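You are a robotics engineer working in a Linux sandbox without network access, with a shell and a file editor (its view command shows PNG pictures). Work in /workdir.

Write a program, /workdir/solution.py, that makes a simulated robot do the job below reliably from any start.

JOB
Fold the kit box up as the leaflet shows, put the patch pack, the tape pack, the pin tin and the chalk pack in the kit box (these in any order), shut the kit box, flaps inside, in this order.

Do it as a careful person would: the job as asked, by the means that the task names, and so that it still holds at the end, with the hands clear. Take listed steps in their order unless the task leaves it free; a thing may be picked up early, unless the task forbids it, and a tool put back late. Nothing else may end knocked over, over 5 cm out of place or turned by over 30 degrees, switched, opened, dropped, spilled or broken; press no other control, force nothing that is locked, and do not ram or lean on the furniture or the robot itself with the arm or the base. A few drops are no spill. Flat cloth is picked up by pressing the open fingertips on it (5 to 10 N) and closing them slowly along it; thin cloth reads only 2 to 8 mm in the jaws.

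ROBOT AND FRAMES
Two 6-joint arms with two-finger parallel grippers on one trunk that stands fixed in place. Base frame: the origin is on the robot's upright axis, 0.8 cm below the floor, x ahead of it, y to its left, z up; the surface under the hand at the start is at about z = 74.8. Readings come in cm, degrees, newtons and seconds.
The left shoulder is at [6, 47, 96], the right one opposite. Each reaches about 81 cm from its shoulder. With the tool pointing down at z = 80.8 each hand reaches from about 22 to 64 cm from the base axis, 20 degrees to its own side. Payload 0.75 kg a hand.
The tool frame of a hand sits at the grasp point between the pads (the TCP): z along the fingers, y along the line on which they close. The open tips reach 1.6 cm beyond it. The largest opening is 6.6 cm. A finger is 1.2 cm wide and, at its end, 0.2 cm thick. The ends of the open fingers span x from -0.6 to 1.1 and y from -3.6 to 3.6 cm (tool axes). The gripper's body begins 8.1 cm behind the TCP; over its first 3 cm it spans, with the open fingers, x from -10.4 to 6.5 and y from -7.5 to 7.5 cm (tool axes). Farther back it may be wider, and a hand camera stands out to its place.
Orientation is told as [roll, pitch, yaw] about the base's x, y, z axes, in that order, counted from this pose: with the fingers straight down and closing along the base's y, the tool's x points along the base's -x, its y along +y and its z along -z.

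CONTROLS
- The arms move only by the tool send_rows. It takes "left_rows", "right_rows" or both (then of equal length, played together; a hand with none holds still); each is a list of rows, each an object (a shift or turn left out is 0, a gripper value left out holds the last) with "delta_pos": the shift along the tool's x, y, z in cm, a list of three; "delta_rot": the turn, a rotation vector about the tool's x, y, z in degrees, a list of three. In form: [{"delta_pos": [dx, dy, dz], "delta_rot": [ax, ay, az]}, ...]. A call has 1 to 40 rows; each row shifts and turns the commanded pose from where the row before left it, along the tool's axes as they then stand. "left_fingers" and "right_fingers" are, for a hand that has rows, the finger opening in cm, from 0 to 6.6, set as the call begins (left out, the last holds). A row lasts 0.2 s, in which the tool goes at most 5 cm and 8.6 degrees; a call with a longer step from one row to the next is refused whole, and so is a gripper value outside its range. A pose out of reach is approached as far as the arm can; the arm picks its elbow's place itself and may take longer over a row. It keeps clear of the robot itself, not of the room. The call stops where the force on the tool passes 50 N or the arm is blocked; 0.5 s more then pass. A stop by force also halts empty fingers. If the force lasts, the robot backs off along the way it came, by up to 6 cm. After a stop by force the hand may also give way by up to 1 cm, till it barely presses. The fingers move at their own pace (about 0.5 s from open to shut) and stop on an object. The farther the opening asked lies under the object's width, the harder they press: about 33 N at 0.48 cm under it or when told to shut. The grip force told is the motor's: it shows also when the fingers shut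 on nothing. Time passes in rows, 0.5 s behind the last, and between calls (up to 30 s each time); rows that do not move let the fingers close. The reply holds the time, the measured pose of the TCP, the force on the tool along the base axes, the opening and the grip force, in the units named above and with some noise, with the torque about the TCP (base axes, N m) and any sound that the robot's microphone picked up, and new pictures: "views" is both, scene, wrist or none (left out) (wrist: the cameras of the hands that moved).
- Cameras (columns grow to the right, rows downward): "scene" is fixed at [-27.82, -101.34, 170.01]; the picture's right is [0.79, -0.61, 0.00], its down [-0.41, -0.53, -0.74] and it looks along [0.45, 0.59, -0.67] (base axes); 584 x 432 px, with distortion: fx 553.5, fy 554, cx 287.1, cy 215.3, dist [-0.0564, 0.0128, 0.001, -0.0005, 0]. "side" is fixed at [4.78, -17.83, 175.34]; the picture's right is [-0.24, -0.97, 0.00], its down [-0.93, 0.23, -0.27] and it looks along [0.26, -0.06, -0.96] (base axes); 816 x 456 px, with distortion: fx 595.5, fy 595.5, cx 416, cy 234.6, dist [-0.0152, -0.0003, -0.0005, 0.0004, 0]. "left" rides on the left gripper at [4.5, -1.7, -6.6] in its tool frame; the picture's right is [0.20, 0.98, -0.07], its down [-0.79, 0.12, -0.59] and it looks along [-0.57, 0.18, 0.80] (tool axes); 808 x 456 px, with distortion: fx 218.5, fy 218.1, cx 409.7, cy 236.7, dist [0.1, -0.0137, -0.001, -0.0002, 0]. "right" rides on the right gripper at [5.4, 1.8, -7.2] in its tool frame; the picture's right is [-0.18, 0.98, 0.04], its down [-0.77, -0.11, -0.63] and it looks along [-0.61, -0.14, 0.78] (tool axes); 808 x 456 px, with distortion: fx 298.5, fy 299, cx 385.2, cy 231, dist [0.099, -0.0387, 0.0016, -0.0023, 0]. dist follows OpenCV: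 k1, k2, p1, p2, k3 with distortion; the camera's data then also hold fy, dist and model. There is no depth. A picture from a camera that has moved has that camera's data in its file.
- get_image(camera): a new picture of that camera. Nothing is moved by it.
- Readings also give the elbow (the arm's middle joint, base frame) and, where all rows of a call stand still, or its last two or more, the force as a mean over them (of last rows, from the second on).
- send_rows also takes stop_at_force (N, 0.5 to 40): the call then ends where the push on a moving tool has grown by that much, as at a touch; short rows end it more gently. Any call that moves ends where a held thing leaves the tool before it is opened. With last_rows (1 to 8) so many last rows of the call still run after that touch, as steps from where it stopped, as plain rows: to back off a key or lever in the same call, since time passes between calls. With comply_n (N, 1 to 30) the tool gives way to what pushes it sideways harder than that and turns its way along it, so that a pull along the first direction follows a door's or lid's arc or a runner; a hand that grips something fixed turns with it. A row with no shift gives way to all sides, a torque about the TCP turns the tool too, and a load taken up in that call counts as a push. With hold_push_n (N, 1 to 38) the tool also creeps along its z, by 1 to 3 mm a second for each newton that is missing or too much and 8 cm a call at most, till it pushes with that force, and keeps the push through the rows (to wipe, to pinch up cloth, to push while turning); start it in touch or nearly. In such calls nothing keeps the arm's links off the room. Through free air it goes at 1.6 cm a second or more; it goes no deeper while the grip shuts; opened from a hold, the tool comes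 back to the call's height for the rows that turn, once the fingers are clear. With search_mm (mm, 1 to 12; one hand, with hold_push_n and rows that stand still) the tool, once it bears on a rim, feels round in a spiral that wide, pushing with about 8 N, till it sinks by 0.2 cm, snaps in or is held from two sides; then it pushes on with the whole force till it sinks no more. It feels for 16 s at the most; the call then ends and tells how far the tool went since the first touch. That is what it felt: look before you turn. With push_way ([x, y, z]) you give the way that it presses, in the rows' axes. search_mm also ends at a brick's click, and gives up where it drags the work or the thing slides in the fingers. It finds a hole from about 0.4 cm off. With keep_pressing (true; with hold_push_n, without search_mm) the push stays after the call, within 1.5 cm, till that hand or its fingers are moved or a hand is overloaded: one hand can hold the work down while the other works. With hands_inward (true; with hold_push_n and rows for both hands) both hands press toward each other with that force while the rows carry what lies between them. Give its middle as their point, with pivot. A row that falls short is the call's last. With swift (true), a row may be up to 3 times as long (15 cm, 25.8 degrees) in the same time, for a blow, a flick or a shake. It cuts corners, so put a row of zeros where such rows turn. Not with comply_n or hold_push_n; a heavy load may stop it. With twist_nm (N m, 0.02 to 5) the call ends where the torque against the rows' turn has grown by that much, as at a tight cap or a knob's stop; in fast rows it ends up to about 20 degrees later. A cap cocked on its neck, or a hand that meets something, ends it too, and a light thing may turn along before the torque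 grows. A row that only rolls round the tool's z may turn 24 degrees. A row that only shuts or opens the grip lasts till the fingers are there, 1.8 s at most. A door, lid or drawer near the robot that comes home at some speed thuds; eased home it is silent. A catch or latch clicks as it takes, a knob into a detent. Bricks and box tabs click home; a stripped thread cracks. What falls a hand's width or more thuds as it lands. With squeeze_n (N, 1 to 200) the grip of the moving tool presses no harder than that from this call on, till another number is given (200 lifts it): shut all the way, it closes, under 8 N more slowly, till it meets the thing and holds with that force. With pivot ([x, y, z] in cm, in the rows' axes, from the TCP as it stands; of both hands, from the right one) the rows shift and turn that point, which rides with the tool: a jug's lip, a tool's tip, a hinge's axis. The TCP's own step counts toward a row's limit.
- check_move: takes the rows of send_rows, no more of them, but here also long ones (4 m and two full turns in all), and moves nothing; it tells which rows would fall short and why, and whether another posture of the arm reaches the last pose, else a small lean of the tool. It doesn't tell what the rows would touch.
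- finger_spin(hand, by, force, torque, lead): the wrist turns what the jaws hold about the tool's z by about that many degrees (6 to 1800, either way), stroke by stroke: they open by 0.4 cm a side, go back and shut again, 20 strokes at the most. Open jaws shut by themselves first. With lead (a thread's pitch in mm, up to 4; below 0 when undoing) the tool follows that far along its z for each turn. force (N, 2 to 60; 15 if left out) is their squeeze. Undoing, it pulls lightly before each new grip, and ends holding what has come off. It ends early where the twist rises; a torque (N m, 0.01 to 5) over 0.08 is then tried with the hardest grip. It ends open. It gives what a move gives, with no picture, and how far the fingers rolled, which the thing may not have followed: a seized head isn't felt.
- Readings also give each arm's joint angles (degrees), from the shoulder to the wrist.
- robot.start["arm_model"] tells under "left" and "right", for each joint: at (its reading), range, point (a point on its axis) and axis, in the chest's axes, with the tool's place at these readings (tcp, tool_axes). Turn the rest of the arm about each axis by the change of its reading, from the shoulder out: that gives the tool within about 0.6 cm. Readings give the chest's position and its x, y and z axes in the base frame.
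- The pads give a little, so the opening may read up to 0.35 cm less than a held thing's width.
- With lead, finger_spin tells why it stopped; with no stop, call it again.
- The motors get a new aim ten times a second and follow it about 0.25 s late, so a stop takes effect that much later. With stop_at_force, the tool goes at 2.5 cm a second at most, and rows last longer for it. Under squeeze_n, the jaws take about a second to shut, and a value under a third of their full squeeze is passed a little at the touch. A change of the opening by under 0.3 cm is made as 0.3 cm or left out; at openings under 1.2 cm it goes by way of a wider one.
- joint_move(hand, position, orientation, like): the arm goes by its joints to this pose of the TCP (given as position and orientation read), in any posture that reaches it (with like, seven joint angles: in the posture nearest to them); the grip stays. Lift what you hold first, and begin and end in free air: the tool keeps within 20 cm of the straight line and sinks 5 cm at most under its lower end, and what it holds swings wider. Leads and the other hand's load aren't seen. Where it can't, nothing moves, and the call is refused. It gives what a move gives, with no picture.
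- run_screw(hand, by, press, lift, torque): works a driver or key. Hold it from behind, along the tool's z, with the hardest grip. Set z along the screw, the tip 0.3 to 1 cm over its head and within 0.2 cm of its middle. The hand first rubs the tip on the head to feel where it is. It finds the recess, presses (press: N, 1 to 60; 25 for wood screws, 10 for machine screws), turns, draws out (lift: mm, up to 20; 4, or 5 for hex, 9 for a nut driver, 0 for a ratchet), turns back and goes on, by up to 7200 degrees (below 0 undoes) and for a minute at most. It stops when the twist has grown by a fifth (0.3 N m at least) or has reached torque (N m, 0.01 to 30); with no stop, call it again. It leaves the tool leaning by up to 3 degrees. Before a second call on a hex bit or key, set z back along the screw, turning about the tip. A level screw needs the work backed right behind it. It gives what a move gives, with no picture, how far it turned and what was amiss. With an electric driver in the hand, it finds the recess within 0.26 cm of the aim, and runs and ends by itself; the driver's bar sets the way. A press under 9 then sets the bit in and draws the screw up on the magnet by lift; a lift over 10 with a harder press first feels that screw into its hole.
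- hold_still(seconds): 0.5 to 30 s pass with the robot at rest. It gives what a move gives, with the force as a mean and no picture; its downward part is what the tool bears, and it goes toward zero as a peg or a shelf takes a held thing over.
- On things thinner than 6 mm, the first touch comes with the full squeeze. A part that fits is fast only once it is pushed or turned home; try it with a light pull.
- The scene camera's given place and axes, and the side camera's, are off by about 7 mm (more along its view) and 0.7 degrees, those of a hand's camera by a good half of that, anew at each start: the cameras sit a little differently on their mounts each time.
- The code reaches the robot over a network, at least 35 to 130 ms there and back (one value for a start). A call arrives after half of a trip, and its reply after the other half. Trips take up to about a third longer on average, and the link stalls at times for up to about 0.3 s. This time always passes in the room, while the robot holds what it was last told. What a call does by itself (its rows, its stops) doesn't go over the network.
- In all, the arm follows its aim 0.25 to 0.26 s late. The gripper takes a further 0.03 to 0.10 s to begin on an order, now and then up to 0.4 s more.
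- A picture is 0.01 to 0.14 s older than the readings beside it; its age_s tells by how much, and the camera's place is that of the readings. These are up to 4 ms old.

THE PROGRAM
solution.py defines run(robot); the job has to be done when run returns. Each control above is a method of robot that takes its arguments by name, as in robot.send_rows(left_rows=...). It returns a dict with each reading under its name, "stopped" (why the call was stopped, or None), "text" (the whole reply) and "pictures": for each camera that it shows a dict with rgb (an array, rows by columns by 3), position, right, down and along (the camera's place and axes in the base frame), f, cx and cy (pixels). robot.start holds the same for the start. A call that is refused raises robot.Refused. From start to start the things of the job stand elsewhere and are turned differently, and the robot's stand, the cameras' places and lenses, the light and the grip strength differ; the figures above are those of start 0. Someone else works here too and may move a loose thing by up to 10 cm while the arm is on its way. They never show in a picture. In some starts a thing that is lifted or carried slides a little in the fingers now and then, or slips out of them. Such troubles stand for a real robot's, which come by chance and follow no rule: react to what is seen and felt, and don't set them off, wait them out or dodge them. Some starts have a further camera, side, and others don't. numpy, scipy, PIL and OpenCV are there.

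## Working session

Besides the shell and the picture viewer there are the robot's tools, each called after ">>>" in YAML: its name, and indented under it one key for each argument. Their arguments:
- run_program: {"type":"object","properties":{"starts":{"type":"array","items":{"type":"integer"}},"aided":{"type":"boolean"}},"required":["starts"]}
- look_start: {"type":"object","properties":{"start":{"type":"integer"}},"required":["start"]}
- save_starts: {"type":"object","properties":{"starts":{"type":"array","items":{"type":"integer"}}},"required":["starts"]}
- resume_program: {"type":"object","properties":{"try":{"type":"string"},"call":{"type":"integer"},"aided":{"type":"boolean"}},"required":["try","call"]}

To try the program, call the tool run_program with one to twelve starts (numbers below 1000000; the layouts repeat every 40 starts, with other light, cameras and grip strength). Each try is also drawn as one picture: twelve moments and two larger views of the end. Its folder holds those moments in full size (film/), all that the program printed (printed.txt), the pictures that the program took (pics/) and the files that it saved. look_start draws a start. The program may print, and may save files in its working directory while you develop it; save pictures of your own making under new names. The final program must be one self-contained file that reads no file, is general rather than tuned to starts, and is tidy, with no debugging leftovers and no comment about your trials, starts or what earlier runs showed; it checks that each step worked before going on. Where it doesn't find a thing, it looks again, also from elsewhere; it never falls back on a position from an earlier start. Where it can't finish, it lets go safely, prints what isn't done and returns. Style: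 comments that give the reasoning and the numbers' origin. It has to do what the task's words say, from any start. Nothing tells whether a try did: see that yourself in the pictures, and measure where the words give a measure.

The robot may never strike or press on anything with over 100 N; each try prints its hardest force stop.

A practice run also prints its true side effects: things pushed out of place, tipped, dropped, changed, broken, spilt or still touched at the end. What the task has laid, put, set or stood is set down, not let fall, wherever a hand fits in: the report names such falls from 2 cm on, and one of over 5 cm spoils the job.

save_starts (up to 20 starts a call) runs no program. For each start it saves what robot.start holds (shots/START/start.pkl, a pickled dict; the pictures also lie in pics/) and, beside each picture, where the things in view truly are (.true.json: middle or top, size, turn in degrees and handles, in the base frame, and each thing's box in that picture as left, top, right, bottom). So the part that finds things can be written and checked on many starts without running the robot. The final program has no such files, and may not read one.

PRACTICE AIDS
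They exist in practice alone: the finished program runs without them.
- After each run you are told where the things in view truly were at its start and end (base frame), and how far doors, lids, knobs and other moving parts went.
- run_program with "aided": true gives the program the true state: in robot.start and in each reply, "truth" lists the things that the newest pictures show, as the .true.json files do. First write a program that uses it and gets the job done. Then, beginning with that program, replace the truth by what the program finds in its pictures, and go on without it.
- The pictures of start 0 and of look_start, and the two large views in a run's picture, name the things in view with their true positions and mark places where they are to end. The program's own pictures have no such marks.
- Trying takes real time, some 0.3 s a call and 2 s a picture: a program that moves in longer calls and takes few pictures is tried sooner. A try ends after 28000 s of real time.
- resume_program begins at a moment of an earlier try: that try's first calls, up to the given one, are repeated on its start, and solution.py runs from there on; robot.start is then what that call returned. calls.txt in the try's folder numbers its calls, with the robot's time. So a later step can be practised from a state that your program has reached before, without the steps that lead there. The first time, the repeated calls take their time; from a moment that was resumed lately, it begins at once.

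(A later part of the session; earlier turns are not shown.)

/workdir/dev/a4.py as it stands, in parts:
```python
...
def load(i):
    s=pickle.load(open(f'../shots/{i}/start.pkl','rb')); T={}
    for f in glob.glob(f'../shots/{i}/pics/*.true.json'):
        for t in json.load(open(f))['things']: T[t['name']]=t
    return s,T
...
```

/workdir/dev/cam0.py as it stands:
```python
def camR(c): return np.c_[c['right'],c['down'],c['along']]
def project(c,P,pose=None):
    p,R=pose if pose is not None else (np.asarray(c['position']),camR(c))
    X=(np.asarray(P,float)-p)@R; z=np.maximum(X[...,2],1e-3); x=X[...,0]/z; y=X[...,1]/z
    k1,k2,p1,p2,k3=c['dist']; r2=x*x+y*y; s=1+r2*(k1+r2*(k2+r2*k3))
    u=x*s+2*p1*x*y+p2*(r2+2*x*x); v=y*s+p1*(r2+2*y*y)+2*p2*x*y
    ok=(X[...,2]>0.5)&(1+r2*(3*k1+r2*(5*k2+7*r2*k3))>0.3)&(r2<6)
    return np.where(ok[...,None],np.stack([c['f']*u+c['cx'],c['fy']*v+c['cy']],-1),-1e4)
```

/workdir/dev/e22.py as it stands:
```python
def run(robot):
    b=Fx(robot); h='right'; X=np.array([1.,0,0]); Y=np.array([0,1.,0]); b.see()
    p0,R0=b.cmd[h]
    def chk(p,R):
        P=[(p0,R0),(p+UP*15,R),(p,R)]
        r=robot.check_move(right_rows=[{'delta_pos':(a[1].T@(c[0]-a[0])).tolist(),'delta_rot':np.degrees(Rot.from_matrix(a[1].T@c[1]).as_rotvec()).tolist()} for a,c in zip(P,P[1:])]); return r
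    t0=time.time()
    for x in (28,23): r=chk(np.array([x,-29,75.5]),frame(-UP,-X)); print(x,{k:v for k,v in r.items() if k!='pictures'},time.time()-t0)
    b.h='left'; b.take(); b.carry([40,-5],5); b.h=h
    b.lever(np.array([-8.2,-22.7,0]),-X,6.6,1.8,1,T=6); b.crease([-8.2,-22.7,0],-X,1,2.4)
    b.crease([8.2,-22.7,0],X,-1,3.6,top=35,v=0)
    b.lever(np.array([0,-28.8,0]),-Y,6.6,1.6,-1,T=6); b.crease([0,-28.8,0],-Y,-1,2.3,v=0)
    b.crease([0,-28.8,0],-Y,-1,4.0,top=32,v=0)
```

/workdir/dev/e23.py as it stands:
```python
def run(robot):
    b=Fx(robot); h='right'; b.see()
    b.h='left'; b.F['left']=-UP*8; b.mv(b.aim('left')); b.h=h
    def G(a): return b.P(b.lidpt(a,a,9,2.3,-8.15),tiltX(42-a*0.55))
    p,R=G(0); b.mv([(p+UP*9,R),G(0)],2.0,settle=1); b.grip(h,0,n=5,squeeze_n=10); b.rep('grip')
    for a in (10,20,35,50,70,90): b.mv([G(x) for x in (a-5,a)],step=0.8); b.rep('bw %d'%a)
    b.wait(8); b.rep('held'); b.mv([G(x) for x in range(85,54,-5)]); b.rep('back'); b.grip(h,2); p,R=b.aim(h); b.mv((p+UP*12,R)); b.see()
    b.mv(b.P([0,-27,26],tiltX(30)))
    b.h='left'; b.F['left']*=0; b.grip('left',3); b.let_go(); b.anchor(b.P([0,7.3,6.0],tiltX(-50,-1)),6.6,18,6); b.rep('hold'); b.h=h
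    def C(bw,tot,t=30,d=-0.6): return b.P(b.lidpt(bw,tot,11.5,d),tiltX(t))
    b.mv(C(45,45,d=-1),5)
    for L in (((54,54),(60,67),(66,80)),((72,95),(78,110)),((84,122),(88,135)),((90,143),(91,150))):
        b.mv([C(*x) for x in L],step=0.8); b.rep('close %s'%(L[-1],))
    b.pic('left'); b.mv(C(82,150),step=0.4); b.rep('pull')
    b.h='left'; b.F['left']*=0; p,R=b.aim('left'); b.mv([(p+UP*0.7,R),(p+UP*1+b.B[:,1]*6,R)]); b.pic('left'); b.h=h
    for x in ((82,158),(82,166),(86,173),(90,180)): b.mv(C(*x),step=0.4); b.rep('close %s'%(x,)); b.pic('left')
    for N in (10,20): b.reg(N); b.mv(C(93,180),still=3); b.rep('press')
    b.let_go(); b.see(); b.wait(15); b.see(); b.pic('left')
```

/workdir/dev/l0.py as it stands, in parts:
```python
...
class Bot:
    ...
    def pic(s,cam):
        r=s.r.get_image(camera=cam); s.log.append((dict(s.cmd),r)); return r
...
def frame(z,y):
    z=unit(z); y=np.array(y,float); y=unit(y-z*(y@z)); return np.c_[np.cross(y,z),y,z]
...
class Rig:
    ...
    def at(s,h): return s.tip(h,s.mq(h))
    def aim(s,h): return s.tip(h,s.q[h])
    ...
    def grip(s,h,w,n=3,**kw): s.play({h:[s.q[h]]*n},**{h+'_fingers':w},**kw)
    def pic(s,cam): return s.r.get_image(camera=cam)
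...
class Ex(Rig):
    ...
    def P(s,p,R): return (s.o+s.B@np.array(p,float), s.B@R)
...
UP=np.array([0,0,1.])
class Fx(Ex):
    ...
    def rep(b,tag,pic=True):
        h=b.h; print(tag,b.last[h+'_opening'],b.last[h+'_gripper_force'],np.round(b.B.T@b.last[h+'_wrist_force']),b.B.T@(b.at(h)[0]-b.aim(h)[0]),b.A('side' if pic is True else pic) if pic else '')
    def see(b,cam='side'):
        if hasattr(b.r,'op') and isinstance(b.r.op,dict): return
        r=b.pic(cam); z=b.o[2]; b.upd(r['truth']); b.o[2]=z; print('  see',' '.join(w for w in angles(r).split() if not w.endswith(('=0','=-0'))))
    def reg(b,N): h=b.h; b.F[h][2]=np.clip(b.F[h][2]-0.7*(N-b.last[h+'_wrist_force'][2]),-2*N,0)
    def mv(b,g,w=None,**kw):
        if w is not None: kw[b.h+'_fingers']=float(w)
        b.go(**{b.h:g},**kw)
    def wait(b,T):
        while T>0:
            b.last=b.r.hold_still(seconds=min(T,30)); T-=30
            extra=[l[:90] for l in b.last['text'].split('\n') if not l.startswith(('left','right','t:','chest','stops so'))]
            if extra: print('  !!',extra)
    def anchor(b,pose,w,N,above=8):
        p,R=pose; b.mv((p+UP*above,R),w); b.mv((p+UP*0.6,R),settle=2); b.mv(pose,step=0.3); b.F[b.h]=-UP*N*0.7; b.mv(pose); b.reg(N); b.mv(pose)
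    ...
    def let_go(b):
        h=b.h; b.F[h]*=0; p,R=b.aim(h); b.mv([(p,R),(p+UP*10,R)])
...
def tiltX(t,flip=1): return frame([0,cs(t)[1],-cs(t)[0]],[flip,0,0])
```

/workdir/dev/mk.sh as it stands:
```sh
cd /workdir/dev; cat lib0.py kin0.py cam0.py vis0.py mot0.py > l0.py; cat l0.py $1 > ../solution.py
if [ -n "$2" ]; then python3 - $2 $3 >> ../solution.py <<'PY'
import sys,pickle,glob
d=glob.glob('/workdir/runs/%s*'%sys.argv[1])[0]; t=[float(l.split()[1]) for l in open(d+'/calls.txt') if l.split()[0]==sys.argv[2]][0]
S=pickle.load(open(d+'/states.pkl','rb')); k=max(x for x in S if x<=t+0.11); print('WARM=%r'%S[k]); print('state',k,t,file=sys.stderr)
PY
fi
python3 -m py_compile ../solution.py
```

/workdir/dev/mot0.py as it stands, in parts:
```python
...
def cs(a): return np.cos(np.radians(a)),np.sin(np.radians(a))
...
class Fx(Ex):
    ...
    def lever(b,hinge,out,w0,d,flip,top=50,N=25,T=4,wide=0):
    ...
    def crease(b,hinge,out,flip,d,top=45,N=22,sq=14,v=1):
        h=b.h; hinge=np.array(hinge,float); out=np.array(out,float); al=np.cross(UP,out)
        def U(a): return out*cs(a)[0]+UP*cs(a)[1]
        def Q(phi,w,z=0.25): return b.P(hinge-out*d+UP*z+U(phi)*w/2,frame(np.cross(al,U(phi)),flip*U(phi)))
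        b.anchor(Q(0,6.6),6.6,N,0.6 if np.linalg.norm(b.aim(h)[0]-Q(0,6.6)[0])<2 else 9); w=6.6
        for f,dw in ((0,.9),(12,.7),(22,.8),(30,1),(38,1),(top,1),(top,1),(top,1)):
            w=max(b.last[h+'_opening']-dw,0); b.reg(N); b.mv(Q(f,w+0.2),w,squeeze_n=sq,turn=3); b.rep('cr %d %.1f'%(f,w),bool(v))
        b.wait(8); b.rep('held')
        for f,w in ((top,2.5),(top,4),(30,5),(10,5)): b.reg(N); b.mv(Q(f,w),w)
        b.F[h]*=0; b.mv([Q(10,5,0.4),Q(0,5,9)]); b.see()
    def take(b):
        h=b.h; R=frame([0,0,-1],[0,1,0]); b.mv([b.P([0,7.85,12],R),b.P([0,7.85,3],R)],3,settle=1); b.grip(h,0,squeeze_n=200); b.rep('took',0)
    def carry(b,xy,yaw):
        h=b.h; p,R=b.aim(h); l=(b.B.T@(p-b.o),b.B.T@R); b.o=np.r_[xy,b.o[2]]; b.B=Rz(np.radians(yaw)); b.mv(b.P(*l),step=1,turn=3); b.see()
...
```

>>> resume_program:
  try: "030_start21"
  call: 539
  aided: true

```text
start 21: the program ran to its end; ended at 998 s after 72 calls; force stops 0; side effects: none; picture: runs/031_start21/film.png
truly, at the start (base frame, cm): kit box middle [38.5, -10.6, 73.6], turned 170.0 degrees; patch pack middle [35.7, 28.8, 74.5], turned 119.0 degrees; kit box inside top [38.5, -10.7, 73.7], turned 170.0 degrees; tape pack middle [48.7, 17.7, 74.3], turned -111.0 degrees; pin tin middle [60.0, 18.8, 74.4], turned 78.0 degrees; chalk pack middle [56.2, 28.8, 74.4], turned -41.0 degrees; kit box right side middle [27.4, -8.5, 73.6], turned to -0.0 degrees (shut 90.0, open 0.0); kit box front wall middle [40.5, 0.1, 73.6], turned to -0.0 degrees (shut 90.0, open 0.0); kit box right front ear middle [29.4, 2.0, 73.6], turned to -0.0 degrees (shut 90.0, open 0.0); kit box wall top middle [41.0, 3.0, 73.6], turned to -0.0 degrees (shut 90.0, open 0.0); kit box inner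 wall middle [41.6, 5.9, 73.6], turned to -0.0 degrees (shut 90.0, open 0.0); kit box back wall middle [36.6, -21.2, 73.6], turned to -0.0 degrees (shut 90.0, open 0.0); kit box right back ear middle [25.5, -19.1, 73.6], turned to 0.0 degrees (shut 90.0, open 0.0); kit box left side middle [49.7, -12.6, 73.6], turned to -0.0 degrees (shut 90.0, open 0.0); side wall middle [50.2, 37.9, 79.5], turned -90.0 degrees; kit box left front ear middle [51.6, -2.0, 73.6], turned to -0.0 degrees (shut 90.0, open 0.0)
truly, at the end (base frame, cm): kit box middle [39.6, -1.2, 73.6], turned -170.0 degrees; patch pack middle [35.7, 28.8, 74.5], turned 119.0 degrees; kit box inside top [39.7, -1.4, 73.8], turned -170.0 degrees; tape pack middle [48.7, 17.7, 74.3], turned -111.0 degrees; pin tin middle [60.0, 18.8, 74.4], turned 78.0 degrees; chalk pack middle [56.2, 28.8, 74.4], turned -41.0 degrees; kit box inner wall middle [38.1, 7.6, 79.2], turned to 72.1 degrees (shut 90.0, open 0.0); kit box wall top middle [37.6, 10.1, 78.1], turned to 38.4 degrees (shut 90.0, open 0.0); kit box front wall middle [37.9, 8.5, 75.7], turned to 51.8 degrees (shut 90.0, open 0.0); kit box left front ear middle [44.2, 8.0, 76.6], turned to 81.1 degrees (shut 90.0, open 0.0); kit box right front ear middle [32.1, 5.8, 76.6], turned to 82.0 degrees (shut 90.0, open 0.0); kit box left side middle [48.5, 0.4, 76.2], turned to 81.9 degrees (shut 90.0, open 0.0); kit box right side middle [30.7, -2.8, 76.2], turned to 81.6 degrees (shut 90.0, open 0.0); kit box left back ear middle [47.3, -8.6, 76.6], turned to 73.0 degrees (shut 90.0, open 0.0); kit box right back ear middle [34.9, -11.2, 76.6], turned to 65.1 degrees (shut 90.0, open 0.0); kit box back wall middle [41.5, -11.9, 73.6], turned to -0.0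 degrees (shut 90.0, open 0.0)
truly, parts that move: kit box right side turns from 90 (shut) to 0 (open) degrees: -0 at the start, -0 to 88.7 on the way, 81.6 at the end; kit box front wall turns from 90 (shut) to 0 (open) degrees: -0 at the start, -0 to 90.5 on the way, 51.8 at the end; kit box right front ear turns from 90 (shut) to 0 (open) degrees: -0 at the start, -0 to 86.7 on the way, 82 at the end; kit box wall top turns from 90 (shut) to 0 (open) degrees: -0 at the start, -0 to 79.9 on the way, 38.4 at the end; kit box inner wall turns from 90 (shut) to 0 (open) degrees: -0 at the start, -0 to 112 on the way, 72.1 at the end; kit box back wall turns from 90 (shut) to 0 (open) degrees: -0 at the start, -2.4 to -0 on the way, -0 at the end; kit box right back ear turns from 90 (shut) to 0 (open) degrees: 0 at the start, 0 to 65.1 on the way, 65.1 at the end; kit box left side turns from 90 (shut) to 0 (open) degrees: -0 at the start, -0 to 88.8 on the way, 81.9 at the end
  see box [40.2, -4.6, 73.8] y-174.0 t0 fw=90 iw=104 lfe=90 llw=102 ls=89 l=1 lf=101 rlw=89 rs=89 wt=76
grip 0.23 11.4 [-0.  0.  0.] [ 0.1  -0.03 -0.05] box [40.3,-4.5,73.7] y-174.0 t0 fw=90 iw=104 lfe=90 ls=89 l=0 lf=101 rbe=62 rlw=90 rs=89 wt=76
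bw 10 0.23 11.3 [-0. -1. -4.] [-0.41 -0.35 -0.54] [40.0,-4.7,73.9] y-175.0 t1 rlw=91 wt=77
bw 20 0.25 12.1 [-0. -2. -4.] [-0.27 -0.64 -0.86] [40.2,-4.6,74.2] t3 iw=102 l=4 wt=79
bw 35 0.25 11.1 [ 1. -5. -6.] [-0.08 -1.2  -1.04] [40.6,-4.3,74.6] y-176.0 t6 iw=101 l=13 rlw=90 wt=80
bw 50 0.25 11.4 [ -6. -13.  -1.] [ 0.04 -2.08 -1.37] [41.1,-3.7,74.9] y-178.0 t8 iw=100 l=21 rlw=89
bw 70 0.29 10.4 [ -4. -13.  -2.] [ 0.32 -2.24 -1.43] [41.6,-2.8,74.9] y-180.0 iw=101 l=40 lf=102 rbe=63 rlw=87
bw 90 0.25 9.0 [ -7. -15.  -2.] [ 0.47 -2.18 -1.46] [41.5,-3.0,74.9] y-179.0 iw=102 l=66 lf=103 rlw=86 wt=78
held 0.23 8.5 [ -6. -13.  -2.] [ 0.31 -1.97 -1.49] [41.4,-3.0,74.9] y180.0 l=65 rbe=65
back 0.25 8.5 [ 4.  3. -1.] [-0.43  0.1  -0.8 ] [40.2,-4.7,74.6] y-176.0 t5 iw=107 l=44 lf=101 rs=88 wt=73
  see box [40.1, -4.5, 73.9] y-176.0 t2 bw=-2 fw=90 iw=112 lbe=73 lfe=90 ls=89 rbe=65 rlw=86 rs=88 wt=68
hold 6.59 0.1 [-0. -2. 14.] [ 0.06 -0.18  0.09] [39.9,-1.5,73.6] y-170.0 t0 bw=-0 fw=57 iw=75 lbe=73 lfe=87 ls=83 rfe=87 rs=83 wt=37
close (66, 80) 5.04 0.0 [-4. -2.  0.] [-0.41 -0.06 -1.08] fw=56 iw=77 lfe=86 llw=102 ls=85 l=30 lf=101 rlw=86 rs=85
close (78, 110) 5.04 0.1 [-4. -3.  1.] [-0.32 -0.1  -1.11] fw=55 iw=80 lbe=73 lfe=85 ls=87 rbe=65 rs=87
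close (88, 135) 5.04 0.0 [-3. -3.  0.] [-0.36 -0.14 -1.22] [39.8,-1.5,73.6] bw=-0 lfe=86 ls=88 rs=88
close (91, 150) 5.04 0.1 [-3. -2.  0.] [-0.46 -0.17 -1.24] l=30 wt=38
pull 5.04 0.0 [ 4.  3. -2.] [-0.45  0.01 -1.12] [39.8,-1.4,73.6]
close (82, 158) 5.04 0.0 [-3. -3.  1.] [-0.38 -0.16 -1.2 ] [39.6,-1.2,73.6] fw=52 iw=72 lfe=81 ls=82 rfe=82 rs=82
close (82, 166) 5.04 0.0 [-3. -3.  1.] [-0.39 -0.28 -1.26] 
close (86, 173) 5.04 0.1 [-3. -4.  2.] [-0.4  -0.31 -1.22] 
close (90, 180) 5.04 0.1 [-3. -3.  2.] [-0.39 -0.36 -1.31] 
press 5.04 0.1 [-4. -4.  2.] [-0.64 -0.56 -1.87] 
press 5.04 0.0 [0. 0. 1.] [-0.91 -0.9  -2.9 ] 
  see box [39.6, -1.2, 73.6] y-170.0 t0 fw=52 iw=72 lbe=73 lfe=81 ls=82 rbe=65 rfe=82 rs=82 wt=38
  see box [39.6, -1.2, 73.6] y-170.0 t0 fw=52 iw=72 lbe=73 lfe=81 ls=82 rbe=65 rfe=82 rs=82 wt=38
```

```bash
cd /workdir/dev
cat > e24.py <<'EOF'
WARM=b''
def run(robot):
    b=Fx(robot); b.h=h='left'; b.rep('start')
    for sq,n in ((12,5),(8,3),(5,2)):
        b.grip(h,0,squeeze_n=sq)
        for i in range(n): b.reg(40); b.mv(b.aim(h),still=2); b.wait(4); b.rep('sq %d'%sq)
    b.F[h]*=0; b.mv(b.at(h)); b.grip(h,3); b.rep('open'); p,R=b.aim(h); b.mv((p+UP*8,R)); b.see('left')
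    b.h='right'; b.let_go(); b.see()
    b.mv(b.P([0,-22,14],frame(-UP,[1,0,0])))
    b.h='left'; b.mv(b.P([0,3,9],frame([0,-.1,-1],[0,1,0])),0); b.mv(b.P([0,3,3],frame([0,-.2,-1],[0,1,0]))); b.pic('left')
EOF
sh mk.sh e24.py
```

```text
(no output)
```

>>> resume_program:
  try: "026_start21"
  call: 296
  aided: true

```text
start 21: the program ran to its end; ended at 605 s after 46 calls; force stops 0; side effects: none; picture: runs/032_start21/film.png
truly, at the start (base frame, cm): kit box middle [38.5, -10.6, 73.6], turned 170.0 degrees; patch pack middle [35.7, 28.8, 74.5], turned 119.0 degrees; kit box inside top [38.5, -10.7, 73.7], turned 170.0 degrees; tape pack middle [48.7, 17.7, 74.3], turned -111.0 degrees; pin tin middle [60.0, 18.8, 74.4], turned 78.0 degrees; chalk pack middle [56.2, 28.8, 74.4], turned -41.0 degrees; kit box right side middle [27.4, -8.5, 73.6], turned to -0.0 degrees (shut 90.0, open 0.0); kit box front wall middle [40.5, 0.1, 73.6], turned to -0.0 degrees (shut 90.0, open 0.0); kit box right front ear middle [29.4, 2.0, 73.6], turned to -0.0 degrees (shut 90.0, open 0.0); kit box wall top middle [41.0, 3.0, 73.6], turned to -0.0 degrees (shut 90.0, open 0.0); kit box inner wall middle [41.6, 5.9, 73.6], turned to -0.0 degrees (shut 90.0, open 0.0); kit box back wall middle [36.6, -21.2, 73.6], turned to -0.0 degrees (shut 90.0, open 0.0); kit box right back ear middle [25.5, -19.1, 73.6], turned to 0.0 degrees (shut 90.0, open 0.0); kit box left side middle [49.7, -12.6, 73.6], turned to -0.0 degrees (shut 90.0, open 0.0); side wall middle [50.2, 37.9, 79.5], turned -90.0 degrees; kit box left front ear middle [51.6, -2.0, 73.6], turned to -0.0 degrees (shut 90.0, open 0.0)
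truly, at the end (base frame, cm): kit box middle [35.3, -8.7, 73.6], turned 175.0 degrees; patch pack middle [35.7, 28.8, 74.5], turned 119.0 degrees; kit box inside top [35.2, -8.9, 73.8], turned 175.0 degrees; tape pack middle [48.7, 17.7, 74.3], turned -111.0 degrees; pin tin middle [60.0, 18.8, 74.4], turned 78.0 degrees; chalk pack middle [56.2, 28.8, 74.4], turned -41.0 degrees; kit box inner wall middle [36.0, 0.1, 79.3], turned to 71.4 degrees (shut 90.0, open 0.0); kit box front wall middle [36.1, 1.0, 75.7], turned to 52.8 degrees (shut 90.0, open 0.0); kit box left front ear middle [42.1, -1.0, 76.6], turned to 81.4 degrees (shut 90.0, open 0.0); kit box wall top middle [36.2, 2.6, 78.2], turned to 38.8 degrees (shut 90.0, open 0.0); kit box right front ear middle [29.8, 0.0, 76.6], turned to 81.4 degrees (shut 90.0, open 0.0); kit box left side middle [44.3, -9.5, 76.2], turned to 81.9 degrees (shut 90.0, open 0.0); kit box right side middle [26.3, -8.0, 76.2], turned to 81.9 degrees (shut 90.0, open 0.0); kit box left back ear middle [40.7, -17.9, 76.6], turned to 73.1 degrees (shut 90.0, open 0.0); kit box right back ear middle [28.0, -17.4, 76.6], turned to 61.4 degrees (shut 90.0, open 0.0); kit box back wall middle [34.3, -19.5, 73.6], turned to -0.0 degrees (shut 90.0, open 0.0)
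truly, parts that move: kit box right side turns from 90 (shut) to 0 (open) degrees: -0 at the start, -0 to 88.4 on the way, 81.9 at the end; kit box front wall turns from 90 (shut) to 0 (open) degrees: -0 at the start, -0 to 90.5 on the way, 52.8 at the end; kit box right front ear turns from 90 (shut) to 0 (open) degrees: -0 at the start, -0 to 81.4 on the way, 81.4 at the end; kit box wall top turns from 90 (shut) to 0 (open) degrees: -0 at the start, -0 to 71.2 on the way, 38.8 at the end; kit box inner wall turns from 90 (shut) to 0 (open) degrees: -0 at the start, -0 to 121.7 on the way, 71.4 at the end; kit box back wall turns from 90 (shut) to 0 (open) degrees: -0 at the start, -0 to -0 on the way, -0 at the end; kit box right back ear turns from 90 (shut) to 0 (open) degrees: 0 at the start, 0 to 61.4 on the way, 61.4 at the end; kit box left side turns from 90 (shut) to 0 (open) degrees: -0 at the start, -0 to 88.4 on the way, 81.9 at the end
start 0.8 32.3 [ 7. -8.  2.] [0. 0. 0.] box [35.4,-8.7,73.6] y175.0 t0 bw=0 fw=90 iw=122 lbe=73 ls=88 l=-0 rbe=61 rlw=0 rs=88 wt=58
sq 12 0.84 13.1 [ 0. -0. 17.] [ 0.03 -0.05  0.05] iw=120 wt=60
sq 12 0.84 13.6 [-5.  4. 24.] [ 0.02 -0.03  0.  ] iw=119
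sq 12 0.84 13.0 [-1.  1. 30.] [ 0.01 -0.02 -0.05] [35.4,-8.8,73.6] wt=61
sq 12 0.86 13.8 [-2.  3. 33.] [ 0.06  0.02 -0.05] iw=118 wt=62
sq 12 0.86 14.1 [-4.  5. 35.] [ 0.06  0.02 -0.05] iw=115 wt=65
sq 8 0.89 8.2 [ 4. -7. 25.] [-0.52  0.1  -2.08] [35.4,-8.6,73.6] iw=109 wt=71
sq 8 0.89 8.6 [ 3. -6. 28.] [-0.52  0.1  -2.08] 
sq 8 0.89 8.1 [ 2. -4. 28.] [-0.52  0.1  -2.08] 
sq 5 0.89 7.1 [ 3. -6. 29.] [-0.52  0.1  -2.08] 
sq 5 0.89 6.7 [ 3. -7. 30.] [-0.54  0.13 -2.08] [35.3,-8.6,73.6]
open 3.0 0.7 [ 2. -3.  1.] [-0.01 -0.05 -0.1 ] [35.4,-8.6,73.6] fw=89 iw=107 wt=60
  see box [35.4, -8.6, 73.6] y175.0 t0 iw=71 lbe=73 ls=82 rbe=61 rs=82 wt=39
  see box [35.3, -8.7, 73.6] y175.0 t0 fw=53 iw=71 lbe=73 ls=82 rbe=61 rfe=81 rs=82 wt=39
```

```bash
cd /workdir/dev; cat > e25.py <<'EOF'
WARM=b''
def run(robot):
    b=Fx(robot); b.h=h='left'; b.rep('start')
    for N in (15,25,35,42,42):
        b.reg(N); b.mv(b.aim(h),still=2); b.wait(4)
    for sq in (20,12,12):
        b.grip(h,0,squeeze_n=sq)
        for i in range(2): b.reg(42); b.mv(b.aim(h),still=2); b.wait(4); b.rep('sq %d'%sq); print({k:v for k,v in b.last.items() if not k.startswith(('left','right','truth','text','chest','pictures'))})
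    b.F[h]*=0; b.mv(b.aim(h)); b.grip(h,3); b.rep('open'); p,R=b.aim(h); b.mv((p+UP*8,R)); b.see('left')
    b.h='right'; b.let_go(); b.mv(b.P([0,-22,14],frame(-UP,[1,0,0]))); b.h=h
    b.anchor(b.P([0,7.0,5.9],tiltX(-45,-1)),6.6,15,5); b.rep('press')
    for N in (25,35,45,45): b.reg(N); b.mv(b.aim(h),still=2); b.wait(4); b.rep('push %d'%N)
    b.pic('left'); b.let_go(); b.rep('free'); b.mv(b.P([0,20,16],tiltX(-45,-1)))
    b.h='right'; b.mv([b.P([0,-10,14],frame(-UP,[0,1,0])),b.P([4,0,12],tiltX(0,-1)),b.P([4,5,1.5],tiltX(40,-1))],2); b.pic('right'); b.mv(b.P([4,0,12],tiltX(0,-1)))
EOF
sh mk.sh e25.py
```

```text
(no output)
```

>>> resume_program:
  try: "026_start21"
  call: 296
  aided: true

```text
start 21: the program ran to its end; ended at 655 s after 67 calls; force stops 0; side effects: none; picture: runs/033_start21/film.png
truly, at the start (base frame, cm): kit box middle [38.5, -10.6, 73.6], turned 170.0 degrees; patch pack middle [35.7, 28.8, 74.5], turned 119.0 degrees; kit box inside top [38.5, -10.7, 73.7], turned 170.0 degrees; tape pack middle [48.7, 17.7, 74.3], turned -111.0 degrees; pin tin middle [60.0, 18.8, 74.4], turned 78.0 degrees; chalk pack middle [56.2, 28.8, 74.4], turned -41.0 degrees; kit box right side middle [27.4, -8.5, 73.6], turned to -0.0 degrees (shut 90.0, open 0.0); kit box front wall middle [40.5, 0.1, 73.6], turned to -0.0 degrees (shut 90.0, open 0.0); kit box right front ear middle [29.4, 2.0, 73.6], turned to -0.0 degrees (shut 90.0, open 0.0); kit box wall top middle [41.0, 3.0, 73.6], turned to -0.0 degrees (shut 90.0, open 0.0); kit box inner wall middle [41.6, 5.9, 73.6], turned to -0.0 degrees (shut 90.0, open 0.0); kit box back wall middle [36.6, -21.2, 73.6], turned to -0.0 degrees (shut 90.0, open 0.0); kit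 box right back ear middle [25.5, -19.1, 73.6], turned to 0.0 degrees (shut 90.0, open 0.0); kit box left side middle [49.7, -12.6, 73.6], turned to -0.0 degrees (shut 90.0, open 0.0); side wall middle [50.2, 37.9, 79.5], turned -90.0 degrees; kit box left front ear middle [51.6, -2.0, 73.6], turned to -0.0 degrees (shut 90.0, open 0.0)
truly, at the end (base frame, cm): kit box middle [35.2, -8.8, 73.6], turned 175.0 degrees; patch pack middle [35.7, 28.8, 74.5], turned 119.0 degrees; kit box inside top [35.2, -9.0, 73.8], turned 175.0 degrees; tape pack middle [48.7, 17.7, 74.3], turned -111.0 degrees; pin tin middle [60.0, 18.8, 74.4], turned 78.0 degrees; chalk pack middle [56.2, 28.8, 74.4], turned -41.0 degrees; kit box left side middle [43.8, -9.6, 76.3], turned to 89.8 degrees (shut 90.0, open 0.0); kit box wall top middle [35.9, -1.0, 78.9], turned to 93.5 degrees (shut 90.0, open 0.0); kit box inner wall middle [35.9, -1.4, 76.2], turned to 85.7 degrees (shut 90.0, open 0.0); kit box left back ear middle [40.2, -18.0, 76.3], turned to 73.0 degrees (shut 90.0, open 0.0); kit box front wall middle [36.0, -0.7, 76.3], turned to 89.5 degrees (shut 90.0, open 0.0); kit box right side middle [26.6, -8.0, 76.3], turned to 89.8 degrees (shut 90.0, open 0.0); kit box right back ear middle [28.3, -17.4, 76.3], turned to 61.5 degrees (shut 90.0, open 0.0); kit box back wall middle [34.2, -19.6, 73.6], turned to -0.0 degrees (shut 90.0, open 0.0); kit box lid middle [33.3, -29.9, 73.6], turned to 0.0 degrees (shut 90.0, open 0.0); kit box left lid wing middle [43.4, -31.1, 73.6], turned to 0.4 degrees (shut 90.0, open 0.0)
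truly, parts that move: kit box right side turns from 90 (shut) to 0 (open) degrees: -0 at the start, -0 to 89.8 on the way, 89.8 at the end; kit box front wall turns from 90 (shut) to 0 (open) degrees: -0 at the start, -0 to 90.5 on the way, 89.5 at the end; kit box right front ear turns from 90 (shut) to 0 (open) degrees: -0 at the start, -0 to -0 on the way, -0 at the end; kit box wall top turns from 90 (shut) to 0 (open) degrees: -0 at the start, -0 to 94.9 on the way, 93.5 at the end; kit box inner wall turns from 90 (shut) to 0 (open) degrees: -0 at the start, -0 to 121.7 on the way, 85.7 at the end; kit box back wall turns from 90 (shut) to 0 (open) degrees: -0 at the start, -0 to 0.6 on the way, -0 at the end; kit box right back ear turns from 90 (shut) to 0 (open) degrees: 0 at the start, 0 to 61.5 on the way, 61.5 at the end; kit box left side turns from 90 (shut) to 0 (open) degrees: -0 at the start, -0 to 89.8 on the way, 89.8 at the end
start 0.8 32.3 [ 7. -8.  2.] [0. 0. 0.] box [35.4,-8.7,73.6] y175.0 t0 bw=0 fw=90 iw=122 lbe=73 ls=88 l=-0 rbe=61 rlw=0 rs=88 wt=58
sq 20 0.82 20.6 [-5.  5. 36.] [-0.01 -0.06  0.  ] [35.4,-8.8,73.6] iw=119 wt=61
{'stopped': None, 't': 568.3}
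sq 20 0.84 20.6 [-3.  4. 39.] [ 0.09 -0.02  0.  ] 
{'stopped': None, 't': 574.1}
sq 12 0.87 13.1 [ 0. -2. 34.] [ 0.04 -0.01 -0.54] iw=107 wt=73
{'stopped': None, 't': 581.6}
  !! ['heard: click, click']
sq 12 0.87 12.6 [-0.  1. 35.] [ 0.   -0.02 -0.79] iw=100 ls=89 rs=89 wt=80
{'stopped': None, 't': 587.5}
sq 12 0.87 12.2 [ 2. -4. 35.] [-0.03  0.02 -1.04] [35.4,-8.7,73.6]
{'stopped': None, 't': 594.5}
sq 12 0.87 12.3 [ 1. -3. 35.] [-0.06  0.05 -1.14] 
{'stopped': None, 't': 600.3}
open 2.96 0.0 [ 1. -0.  1.] [-0.18  0.   -0.94] iw=101 wt=78
  see box [35.4, -8.7, 73.6] y175.0 t0 fw=90 iw=101 lbe=73 ls=89 rbe=61 rs=89 wt=78
press 6.57 0.2 [-1.  1. 11.] [ 0.09  0.06 -0.22] [35.2,-8.8,73.6] llw=0 lf=0
push 25 6.57 0.1 [-1.  0. 18.] [ 0.11  0.04 -0.12] 
push 35 6.57 0.1 [-0.  1. 26.] [ 0.07  0.1  -0.26] iw=100 wt=80
push 45 6.57 0.1 [-1.  1. 31.] [ 0.09  0.1  -0.32] [35.3,-8.8,73.6] iw=89 wt=91
push 45 6.57 0.2 [-3. -0. 36.] [-0.03  0.09 -0.43] [35.2,-8.8,73.6] iw=86 ls=90 l=0 rs=90 wt=95
free 6.57 0.0 [ 1.  0. -2.] [-0.03 -0.03  0.4 ] [35.2,-8.7,73.6] bw=-0 l=-0 rbe=61 wt=94
```

```bash
cd /workdir
grep -h "ear 1[34]\|see" runs/02[0-3]_start21/printed.txt | sed 's/box \[[^]]*\]//' | cut -c1-150
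```

```text
  see  y174.0 t0
  see  y174.0 t0 fw=1 ls=79
  see  y173.0 t0 ls=79 rs=78
  see  y172.0 t0 fw=1 iw=74 ls=79 rs=78 wt=4
ear 135 0.46 0.1 [-4.  1. 31.] [-0.58  0.61 -0.17]  y177.0 t0 iw=74 lfe=121 ls=72 rs=78 wt=4
  see  y-177.0 t0 iw=74 lfe=72 ls=68 rs=78 wt=4
ear 135 0.44 0.9 [ 1. -0.  3.] [0. 0. 0.]  y170.0 t0 iw=74 lfe=71 ls=68 rfe=129 rs=75 wt=4
  see  y171.0 t0 iw=74 lfe=71 ls=68 rfe=76 rs=71 wt=4
ear 137 0.61 1.2 [-6.  0. 31.] [-0.83  0.7  -0.07]  y179.0 t0 iw=74 lfe=120 ls=85 rs=78 wt=4
  see  y178.0 t0 iw=74 lfe=70 ls=77 rs=78 wt=4
ear 137 0.51 0.1 [ 3.  6. 10.] [-0.09 -0.11 -0.27]  y139.0 t0 iw=74 lfe=69 ls=77 rbe=9 rfe=94 rs=90 wt=3
  see  y145.0 t0 iw=74 lfe=69 ls=77 rbe=1 rfe=54 rs=79 wt=3
  see  y172.0 t0 iw=77 ls=79 rs=78 wt=4
ear 132 1.65 0.0 [-12. -12.  39.] [-0.4  -0.97 -0.1 ]  y169.0 t0 lbe=116 ls=80 rs=78 wt=4
ear 143 0.53 0.0 [-8. -9. 28.] [-0.38 -0.89 -0.09]  y167.0 t0 lbe=132 ls=79 rs=78 wt=4
  see  y170.0 t0 iw=77 lbe=77 ls=76 rs=78
ear 132 1.84 0.0 [-1. -6. 25.] [ 0.03 -0.77 -0.24]  y174.0 t0 lbe=77 ls=76 rbe=118 rs=84 wt=4
ear 143 0.67 0.0 [ 0. -6. 24.] [ 0.25 -0.92 -0.26]  y174.0 t0 lbe=77 ls=76 rbe=134 rs=82 wt=4
  see  y174.0 t0 iw=77 lbe=76 ls=76 rbe=78 rs=75
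ear 132 1.88 0.1 [ 5.  7. 19.] [-0.55  0.57 -0.08] 
ear 143 0.55 0.0 [ 4.  9. 20.] [-0.83  0.72 -0.1 ]  y176.0 t0 iw=74 lfe=129 ls=79 rs=78 wt=4
  see  y175.0 t0 iw=74 lfe=76 ls=76 rs=78 wt=4
ear 132 1.84 0.1 [4. 5. 9.] [ 0.05 -0.04 -0.24] 
ear 143 0.46 0.0 [ 5.  5. 12.] [ 0.08 -0.07 -0.26]  y174.0 t0 iw=74 lfe=75 ls=76 rfe=136 rs=81 wt=4
  see  y176.0 t0 iw=74 lfe=75 ls=76 rfe=80 rs=76 wt=4
ear 132 1.67 0.1 [-11. -11.  37.] [-0.38 -0.86 -0.1 ] 
ear 143 0.46 0.0 [-7. -8. 30.] [-0.21 -0.76 -0.07]  y170.0 t0 lbe=129 lfe=75 ls=80 rfe=79 rs=76
  see  y173.0 t0 lbe=76 lfe=75 ls=77 rfe=79 rs=76
ear 132 1.84 0.0 [-2. -7. 23.] [ 0.26 -0.64 -0.28] 
ear 143 0.63 0.1 [ 0. -7. 22.] [ 0.46 -0.85 -0.24]  y175.0 t0 lbe=75 lfe=75 ls=77 rbe=130 rfe=79 rs=84
  see  y174.0 t0 lbe=75 lfe=75 ls=77 rbe=76 rfe=79 rs=75
  see  y176.0 t0 iw=74 lbe=75 lfe=75 ls=77 rbe=76 rfe=79 rs=75 wt=4
  see  y176.0 t0 lbe=75 ls=77 rbe=76 rfe=79 rs=75
  see  y176.0 t0 lbe=75 ls=77 rbe=76 rfe=79 rs=75
  see  y173.0 t0 fw=20 iw=92 lbe=75 lfe=76 rbe=76 rfe=80 wt=4
  see  y173.0 t0 fw=20 iw=92 lbe=75 lfe=76 rbe=76 rfe=80 rs=71 wt=4
```

```bash
cd /workdir/dev; tail -8 ../runs/033_start21/calls.txt | tr '\n' ';'; python3 - <<'EOF'
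s=open('e23.py').read()
s=s.replace("""    b.h='left'; b.F['left']=-UP*8""","""    X=np.array([1.,0,0]); Y=np.array([0,1.,0])
    b.h='left'; b.take(); b.F['left']=-UP*5; b.carry([40,-5],5); b.h=h
    for sx in (1,-1):
        def E(a,z=2.5): c,s=cs(a); return b.P(np.array([8.65*sx,-7.81,z])+4.3*np.array([-s*sx,-c,0])+0.5*np.array([c*sx,-s,0]),frame(-UP,[-c*sx,s,0]))
        b.mv([E(45,10),E(45)],0); b.mv([E(a) for a in range(55,160,10)],step=1); b.rep('ear'); b.wait(8); b.mv([E(a) for a in range(145,75,-10)]+[E(80,10)]); b.rep('free')
    b.lever(np.array([-8.2,-22.7,0]),-X,6.6,1.8,1,T=6); b.crease([-8.2,-22.7,0],-X,1,2.5,v=0)
    b.lever(np.array([8.2,-22.7,0]),X,6.6,1.8,-1,T=6); b.crease([8.2,-22.7,0],X,-1,2.5,v=0)
    b.lever(np.array([0,-28.8,0]),-Y,6.6,1.6,-1,T=6); b.crease([0,-28.8,0],-Y,-1,2.3,v=0)
    b.crease([0,-28.8,0],-Y,-1,4.3,top=30,v=0)
    b.h='left'; b.F['left']=-UP*8""")
open('e26.py','w').write(s)
s=open('mot0.py').read()
s=s.replace("b.rep('cr %d %.1f'%(f,w),bool(v))","v and b.rep('cr %d %.1f'%(f,w))")
open('mot0.py','w').write(s)
EOF
```

```text
356 641.1 s get_image;357 641.1 s get_image;358 643.4 s send_rows;359 643.4 s get_image;360 645.2 s send_rows;361 652.8 s send_rows;362 652.9 s get_image;363 655.1 s send_rows;
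```

```bash
cd /workdir/dev; sh mk.sh e26.py 033 358
```

```text
state 643.4 643.4
```

>>> resume_program:
  try: "033_start21"
  call: 358
  aided: true

```text
start 21: the program ran to its end; ended at 1017 s after 237 calls; force stops 0; side effects: none; picture: runs/034_start21/film.png
truly, at the start (base frame, cm): kit box middle [38.5, -10.6, 73.6], turned 170.0 degrees; patch pack middle [35.7, 28.8, 74.5], turned 119.0 degrees; kit box inside top [38.5, -10.7, 73.7], turned 170.0 degrees; tape pack middle [48.7, 17.7, 74.3], turned -111.0 degrees; pin tin middle [60.0, 18.8, 74.4], turned 78.0 degrees; chalk pack middle [56.2, 28.8, 74.4], turned -41.0 degrees; kit box right side middle [27.4, -8.5, 73.6], turned to -0.0 degrees (shut 90.0, open 0.0); kit box front wall middle [40.5, 0.1, 73.6], turned to -0.0 degrees (shut 90.0, open 0.0); kit box right front ear middle [29.4, 2.0, 73.6], turned to -0.0 degrees (shut 90.0, open 0.0); kit box wall top middle [41.0, 3.0, 73.6], turned to -0.0 degrees (shut 90.0, open 0.0); kit box inner wall middle [41.6, 5.9, 73.6], turned to -0.0 degrees (shut 90.0, open 0.0); kit box back wall middle [36.6, -21.2, 73.6], turned to -0.0 degrees (shut 90.0, open 0.0); kit box right back ear middle [25.5, -19.1, 73.6], turned to 0.0 degrees (shut 90.0, open 0.0); kit box left side middle [49.7, -12.6, 73.6], turned to -0.0 degrees (shut 90.0, open 0.0); side wall middle [50.2, 37.9, 79.5], turned -90.0 degrees; kit box left front ear middle [51.6, -2.0, 73.6], turned to -0.0 degrees (shut 90.0, open 0.0)
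truly, at the end (base frame, cm): kit box middle [40.2, -3.8, 73.6], turned -174.0 degrees; patch pack middle [35.7, 28.8, 74.5], turned 119.0 degrees; kit box inside top [40.2, -4.0, 73.8], turned -174.0 degrees; tape pack middle [48.7, 17.7, 74.3], turned -111.0 degrees; pin tin middle [60.0, 18.8, 74.4], turned 78.0 degrees; chalk pack middle [56.2, 28.8, 74.4], turned -41.0 degrees; kit box wall top middle [39.3, 4.0, 78.9], turned to 90.1 degrees (shut 90.0, open 0.0); kit box front wall middle [39.3, 4.3, 76.3], turned to 89.5 degrees (shut 90.0, open 0.0); kit box inner wall middle [39.4, 3.6, 76.3], turned to 89.1 degrees (shut 90.0, open 0.0); kit box right side middle [31.6, -4.8, 76.3], turned to 89.6 degrees (shut 90.0, open 0.0); kit box left side middle [48.8, -2.8, 76.3], turned to 89.6 degrees (shut 90.0, open 0.0); kit box left back ear middle [46.8, -10.8, 76.3], turned to 92.9 degrees (shut 90.0, open 0.0); kit box right back ear middle [35.4, -12.8, 76.3], turned to 78.0 degrees (shut 90.0, open 0.0); kit box back wall middle [41.4, -14.6, 73.6], turned to -0.2 degrees (shut 90.0, open 0.0); kit box lid middle [42.6, -24.8, 73.6], turned to 0.1 degrees (shut 90.0, open 0.0); kit box right lid wing middle [34.6, -26.0, 75.6], turned to 94.7 degrees (shut 90.0, open 0.0)
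truly, parts that move: kit box right side turns from 90 (shut) to 0 (open) degrees: -0 at the start, -0 to 89.8 on the way, 89.6 at the end; kit box front wall turns from 90 (shut) to 0 (open) degrees: -0 at the start, -0 to 90.5 on the way, 89.5 at the end; kit box right front ear turns from 90 (shut) to 0 (open) degrees: -0 at the start, -0 to -0 on the way, -0 at the end; kit box wall top turns from 90 (shut) to 0 (open) degrees: -0 at the start, -0 to 94.9 on the way, 90.1 at the end; kit box inner wall turns from 90 (shut) to 0 (open) degrees: -0 at the start, -0 to 121.7 on the way, 89.1 at the end; kit box back wall turns from 90 (shut) to 0 (open) degrees: -0 at the start, -0.4 to 0.6 on the way, -0.2 at the end; kit box right back ear turns from 90 (shut) to 0 (open) degrees: 0 at the start, 0 to 98.2 on the way, 78 at the end; kit box left side turns from 90 (shut) to 0 (open) degrees: -0 at the start, -0 to 89.8 on the way, 89.6 at the end
59 -0.01  0.17] [39.8,-4.4,73.6] y-175.0 bw=-0 rlw=159
  see box [39.9, -4.4, 73.6] y-175.0 t0 fw=90 iw=88 lbe=93 ls=90 rbe=78 rlw=95 rs=90 wt=93
squeeze 0.0 14.2 [ 5. -2. 16.] [ 1.16 -0.77  0.02] 
lifted 0.0 13.7 [11. -2. 31.] [ 0.52 -1.49 -0.19] [38.4,-4.6,73.6] y178.0 bw=0 lbe=93 llw=-0 wt=92
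held 0.0 1.6 [ 6.  3. 22.] [-0.06  0.11 -0.23] [39.6,-4.4,73.6] y-176.0 bw=-0 llw=0 rlw=94
  see box [39.7, -4.4, 73.6] y-176.0 t0 fw=90 iw=88 lbe=93 ls=90 rs=90 wt=92
squeeze 6.12 9.2 [-1.  0. 19.] [ 0.1   0.26 -0.1 ] 
lifted 5.07 9.3 [ 2.  2. 26.] [ 0.    0.01 -0.17] [39.8,-4.3,73.6] y-175.0 lbe=93 lf=70
held 0.68 13.4 [-3. -5. 24.] [-0.26 -0.93  0.13] [39.9,-4.4,73.6] bw=-0 lf=151
  see box [40.1, -4.2, 73.6] y-175.0 t0 fw=90 iw=89 lbe=93 ls=90 lf=90 rlw=94 rs=90 wt=92
held 0.87 14.1 [-3. -4. 29.] [-0.1  -0.7   0.11] [39.9,-4.4,73.7] y-174.0 iw=89 lf=170
  see box [39.9, -4.4, 73.6] y-174.0 t0 fw=90 iw=89 lbe=93 ls=90 lf=102 rlw=94 rs=90 wt=92
grip 0.0 25.6 [1. 0. 1.] [-0.91  0.09 -0.46] [40.1,-4.2,73.7] y-176.0 lf=102 rbe=78 rlw=112
bw 10 0.0 25.4 [-0.  0. -2.] [-0.77 -0.06 -0.56] y-175.0 rlw=95
bw 20 0.0 26.0 [-0. -0. -3.] [-0.39 -0.18 -0.6 ] 
bw 35 0.0 25.5 [-1.  1. -2.] [-0.49 -0.21 -0.66] 
bw 50 0.0 26.3 [-3. -2. -0.] [-0.38 -0.11 -0.67] [40.2,-4.2,73.7] lbe=93
bw 70 0.0 25.8 [-3. -2.  0.] [-0.4  -0.12 -0.9 ] 
bw 90 0.0 25.6 [-3. -3. -1.] [-0.36 -0.09 -0.88] y-174.0
held 0.0 25.5 [-3. -4. -0.] [-0.33 -0.06 -0.91] 
back 0.0 26.0 [ 4.  2. -1.] [-0.34 -0.1  -0.73] 
  see box [40.2, -4.2, 73.7] y-174.0 t0 fw=90 iw=89 lbe=93 ls=90 rbe=78 rlw=95 rs=90 wt=92
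hold 6.59 0.1 [-1.  1. 14.] [ 0.11 -0.1  -0.21] [40.3,-4.2,73.6] lf=102 wt=90
close (66, 80) 5.0 0.0 [-4. -2. -0.] [-0.44 -0.05 -1.03] l=0
close (78, 110) 5.0 0.1 [-3. -3.  0.] [-0.4  -0.05 -1.12] 
close (88, 135) 5.0 0.1 [-4. -3.  1.] [-0.49 -0.1  -1.21] 
close (91, 150) 5.0 0.0 [-3. -3.  2.] [-0.46 -0.17 -1.15] 
pull 5.0 0.1 [ 5.  3. -1.] [-0.46  0.08 -1.04] [40.2,-3.8,73.6] y-173.0 wt=91
close (82, 158) 5.0 0.1 [-3. -3.  2.] [-0.39 -0.13 -1.14] y-174.0 wt=90
close (82, 166) 5.0 0.1 [-4. -3.  2.] [-0.42 -0.15 -1.17] 
close (86, 173) 5.0 0.1 [-3. -2.  0.] [-0.47 -0.24 -1.24] 
close (90, 180) 5.0 0.1 [-3. -3.  2.] [-0.48 -0.21 -1.22] 
press 5.0 0.0 [-3. -3.  1.] [-0.72 -0.54 -1.83] 
press 5.0 0.0 [-1. -1.  1.] [-1.07 -0.91 -3.08] 
  see box [40.2, -3.8, 73.6] y-174.0 t0 fw=90 iw=89 lbe=93 ls=90 rbe=78 rlw=95 rs=90 wt=90
  see box [40.2, -3.8, 73.6] y-174.0 t0 fw=90 iw=89 lbe=93 ls=90 rbe=78 rlw=95 rs=90 wt=90
```

```bash
cd /workdir; head -14 runs/034_start21/printed.txt; python3 - <<'EOF'
import pickle,sys
sys.path.insert(0,'dev')
from l0 import *
S=pickle.load(open('runs/034_start21/states.pkl','rb'))
for t in sorted(S)[:32]: print(t,np.degrees(pickle.loads(S[t])['q']['right']).round())
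EOF
sed -n 359,392p runs/034_start21/calls.txt | tr '\n' ';' | sed 's/ s send_rows//g'
```

```text
  see box [35.2, -8.7, 73.6] y175.0 t0 fw=90 iw=86 ls=90 rbe=61 wt=94
took 0.84 32.9 [-2.  4.  3.] [-0.    0.22 -0.11] 
  see box [40.1, -4.5, 73.6] y-174.0 t0 fw=90 iw=88 lbe=73 ls=90 rbe=62 rs=90 wt=93
ear 0.0 0.0 [-6. -5.  1.] [-0.79 -0.14 -1.04] box [40.5,-4.2,73.6] y-173.0 t0 bw=-0 fw=90 iw=88 lbe=156 llw=0 ls=90 l=-0 rbe=62 rs=90 wt=93
free 0.0 0.0 [ 1.  1. -3.] [-0.54 -0.07 -1.  ] bw=0 lbe=93 l=0
ear 0.0 0.1 [ 14. -10.   1.] [ 3.28 -4.24 -0.99] [39.8,-4.1,73.6] y-176.0 bw=-0 l=-0 rbe=98 rlw=0
free 0.0 0.1 [-0.  0. -2.] [-0.38 -0.08 -0.76] [40.2,-4.1,73.6] y-174.0 rbe=78
squeeze 5.99 8.8 [-1.  0. 16.] [ 0.24 -0.06 -0.07] 
lifted 5.05 8.9 [ 2.  0. 24.] [-0.13 -0.06 -0.13] bw=0 l=0 lf=0 rlw=68
held 0.87 20.4 [-3. -1. 29.] [-0.59 -0.01  0.17] [39.8,-4.4,73.6] y-175.0 bw=-0 rlw=159
  see box [39.9, -4.4, 73.6] y-175.0 t0 fw=90 iw=88 lbe=93 ls=90 rbe=78 rlw=95 rs=90 wt=93
squeeze 0.0 14.2 [ 5. -2. 16.] [ 1.16 -0.77  0.02] 
lifted 0.0 13.7 [11. -2. 31.] [ 0.52 -1.49 -0.19] [38.4,-4.6,73.6] y178.0 bw=0 lbe=93 llw=-0 wt=92
held 0.0 1.6 [ 6.  3. 22.] [-0.06  0.11 -0.23] [39.6,-4.4,73.6] y-176.0 bw=-0 llw=0 rlw=94
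648.1 [ 31.   1. 123.   0.  54. 128.]
648.9 [ 31.   1. 123.   0.  54. 128.]
650.3 [ 31.   1. 123.   0.  54. 128.]
652.2 [ 31.   1. 123.   0.  54. 128.]
658.0 [ 38.  45.  75.   0.  58. -11.]
663.2 [ 44.  55.  56.   0.  67. 105.]
676.1 [41. 39. 72.  0. 67. 27.]
679.3 [ 47.  31. 103.   0.  43.  88.]
684.4 [ 54.  38.  90.   0.  50. -15.]
697.2 [48. 26. 94.  0. 58. 54.]
701.1 [ 37.   6. 126.  -1.  45. -56.]
702.4 [ 37.  21. 129.  -2.  26. -56.]
703.2 [ 37.  21. 129.  -2.  26. -56.]
704.0 [ 37.  21. 129.  -2.  26. -56.]
705.0 [ 37.  22. 129.  -2.  25. -55.]
705.8 [ 37.  22. 129.  -2.  25. -55.]
706.5 [ 37.  22. 129.  -2.  25. -55.]
713.1 [ 37.  22. 129.  -2.  25. -55.]
714.3 [ 36.  23. 128.  -2.  26. -56.]
716.2 [ 33.  26. 119.   7.  42. -67.]
717.7 [ 30.  31. 110.  10.  55. -71.]
719.0 [ 28.  37. 101.  12.  68. -73.]
720.4 [ 26.  44.  92.  14.  80. -74.]
721.8 [ 25.  51.  83.  15.  93. -75.]
729.6 [ 25.  49.  84.  16.  92. -74.]
732.2 [ 36.  23. 127.   0.  28. -58.]
733.0 [ 36.  22. 127.   0.  28. -58.]
733.8 [ 35.  22. 126.   0.  30. -59.]
734.6 [ 35.  22. 126.   0.  30. -59.]
735.3 [ 35.  22. 126.   0.  30. -59.]
736.1 [ 35.  22. 126.   0.  30. -59.]
737.1 [ 35.  23. 126.   0.  29. -59.]
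359 643.4 s get_image;360 643.5 s get_image;361 648.1;362 648.9;363 650.3;364 652.2;365 652.2 s get_image;366 658.0;367 663.2;368 663.3 s get_image;369 671.9 s hold_still;370 676.1;371 676.1 s get_image;372 679.3;373 684.4;374 684.4 s get_image;375 693.0 s hold_still;376 697.2;377 697.3 s get_image;378 701.1;379 702.4;380 703.2;381 704.0;382 705.0;383 705.8;384 706.5;385 713.1;386 714.3;387 716.2;388 717.7;389 719.0;390 720.4;391 721.8;392 721.9 s get_image;
```

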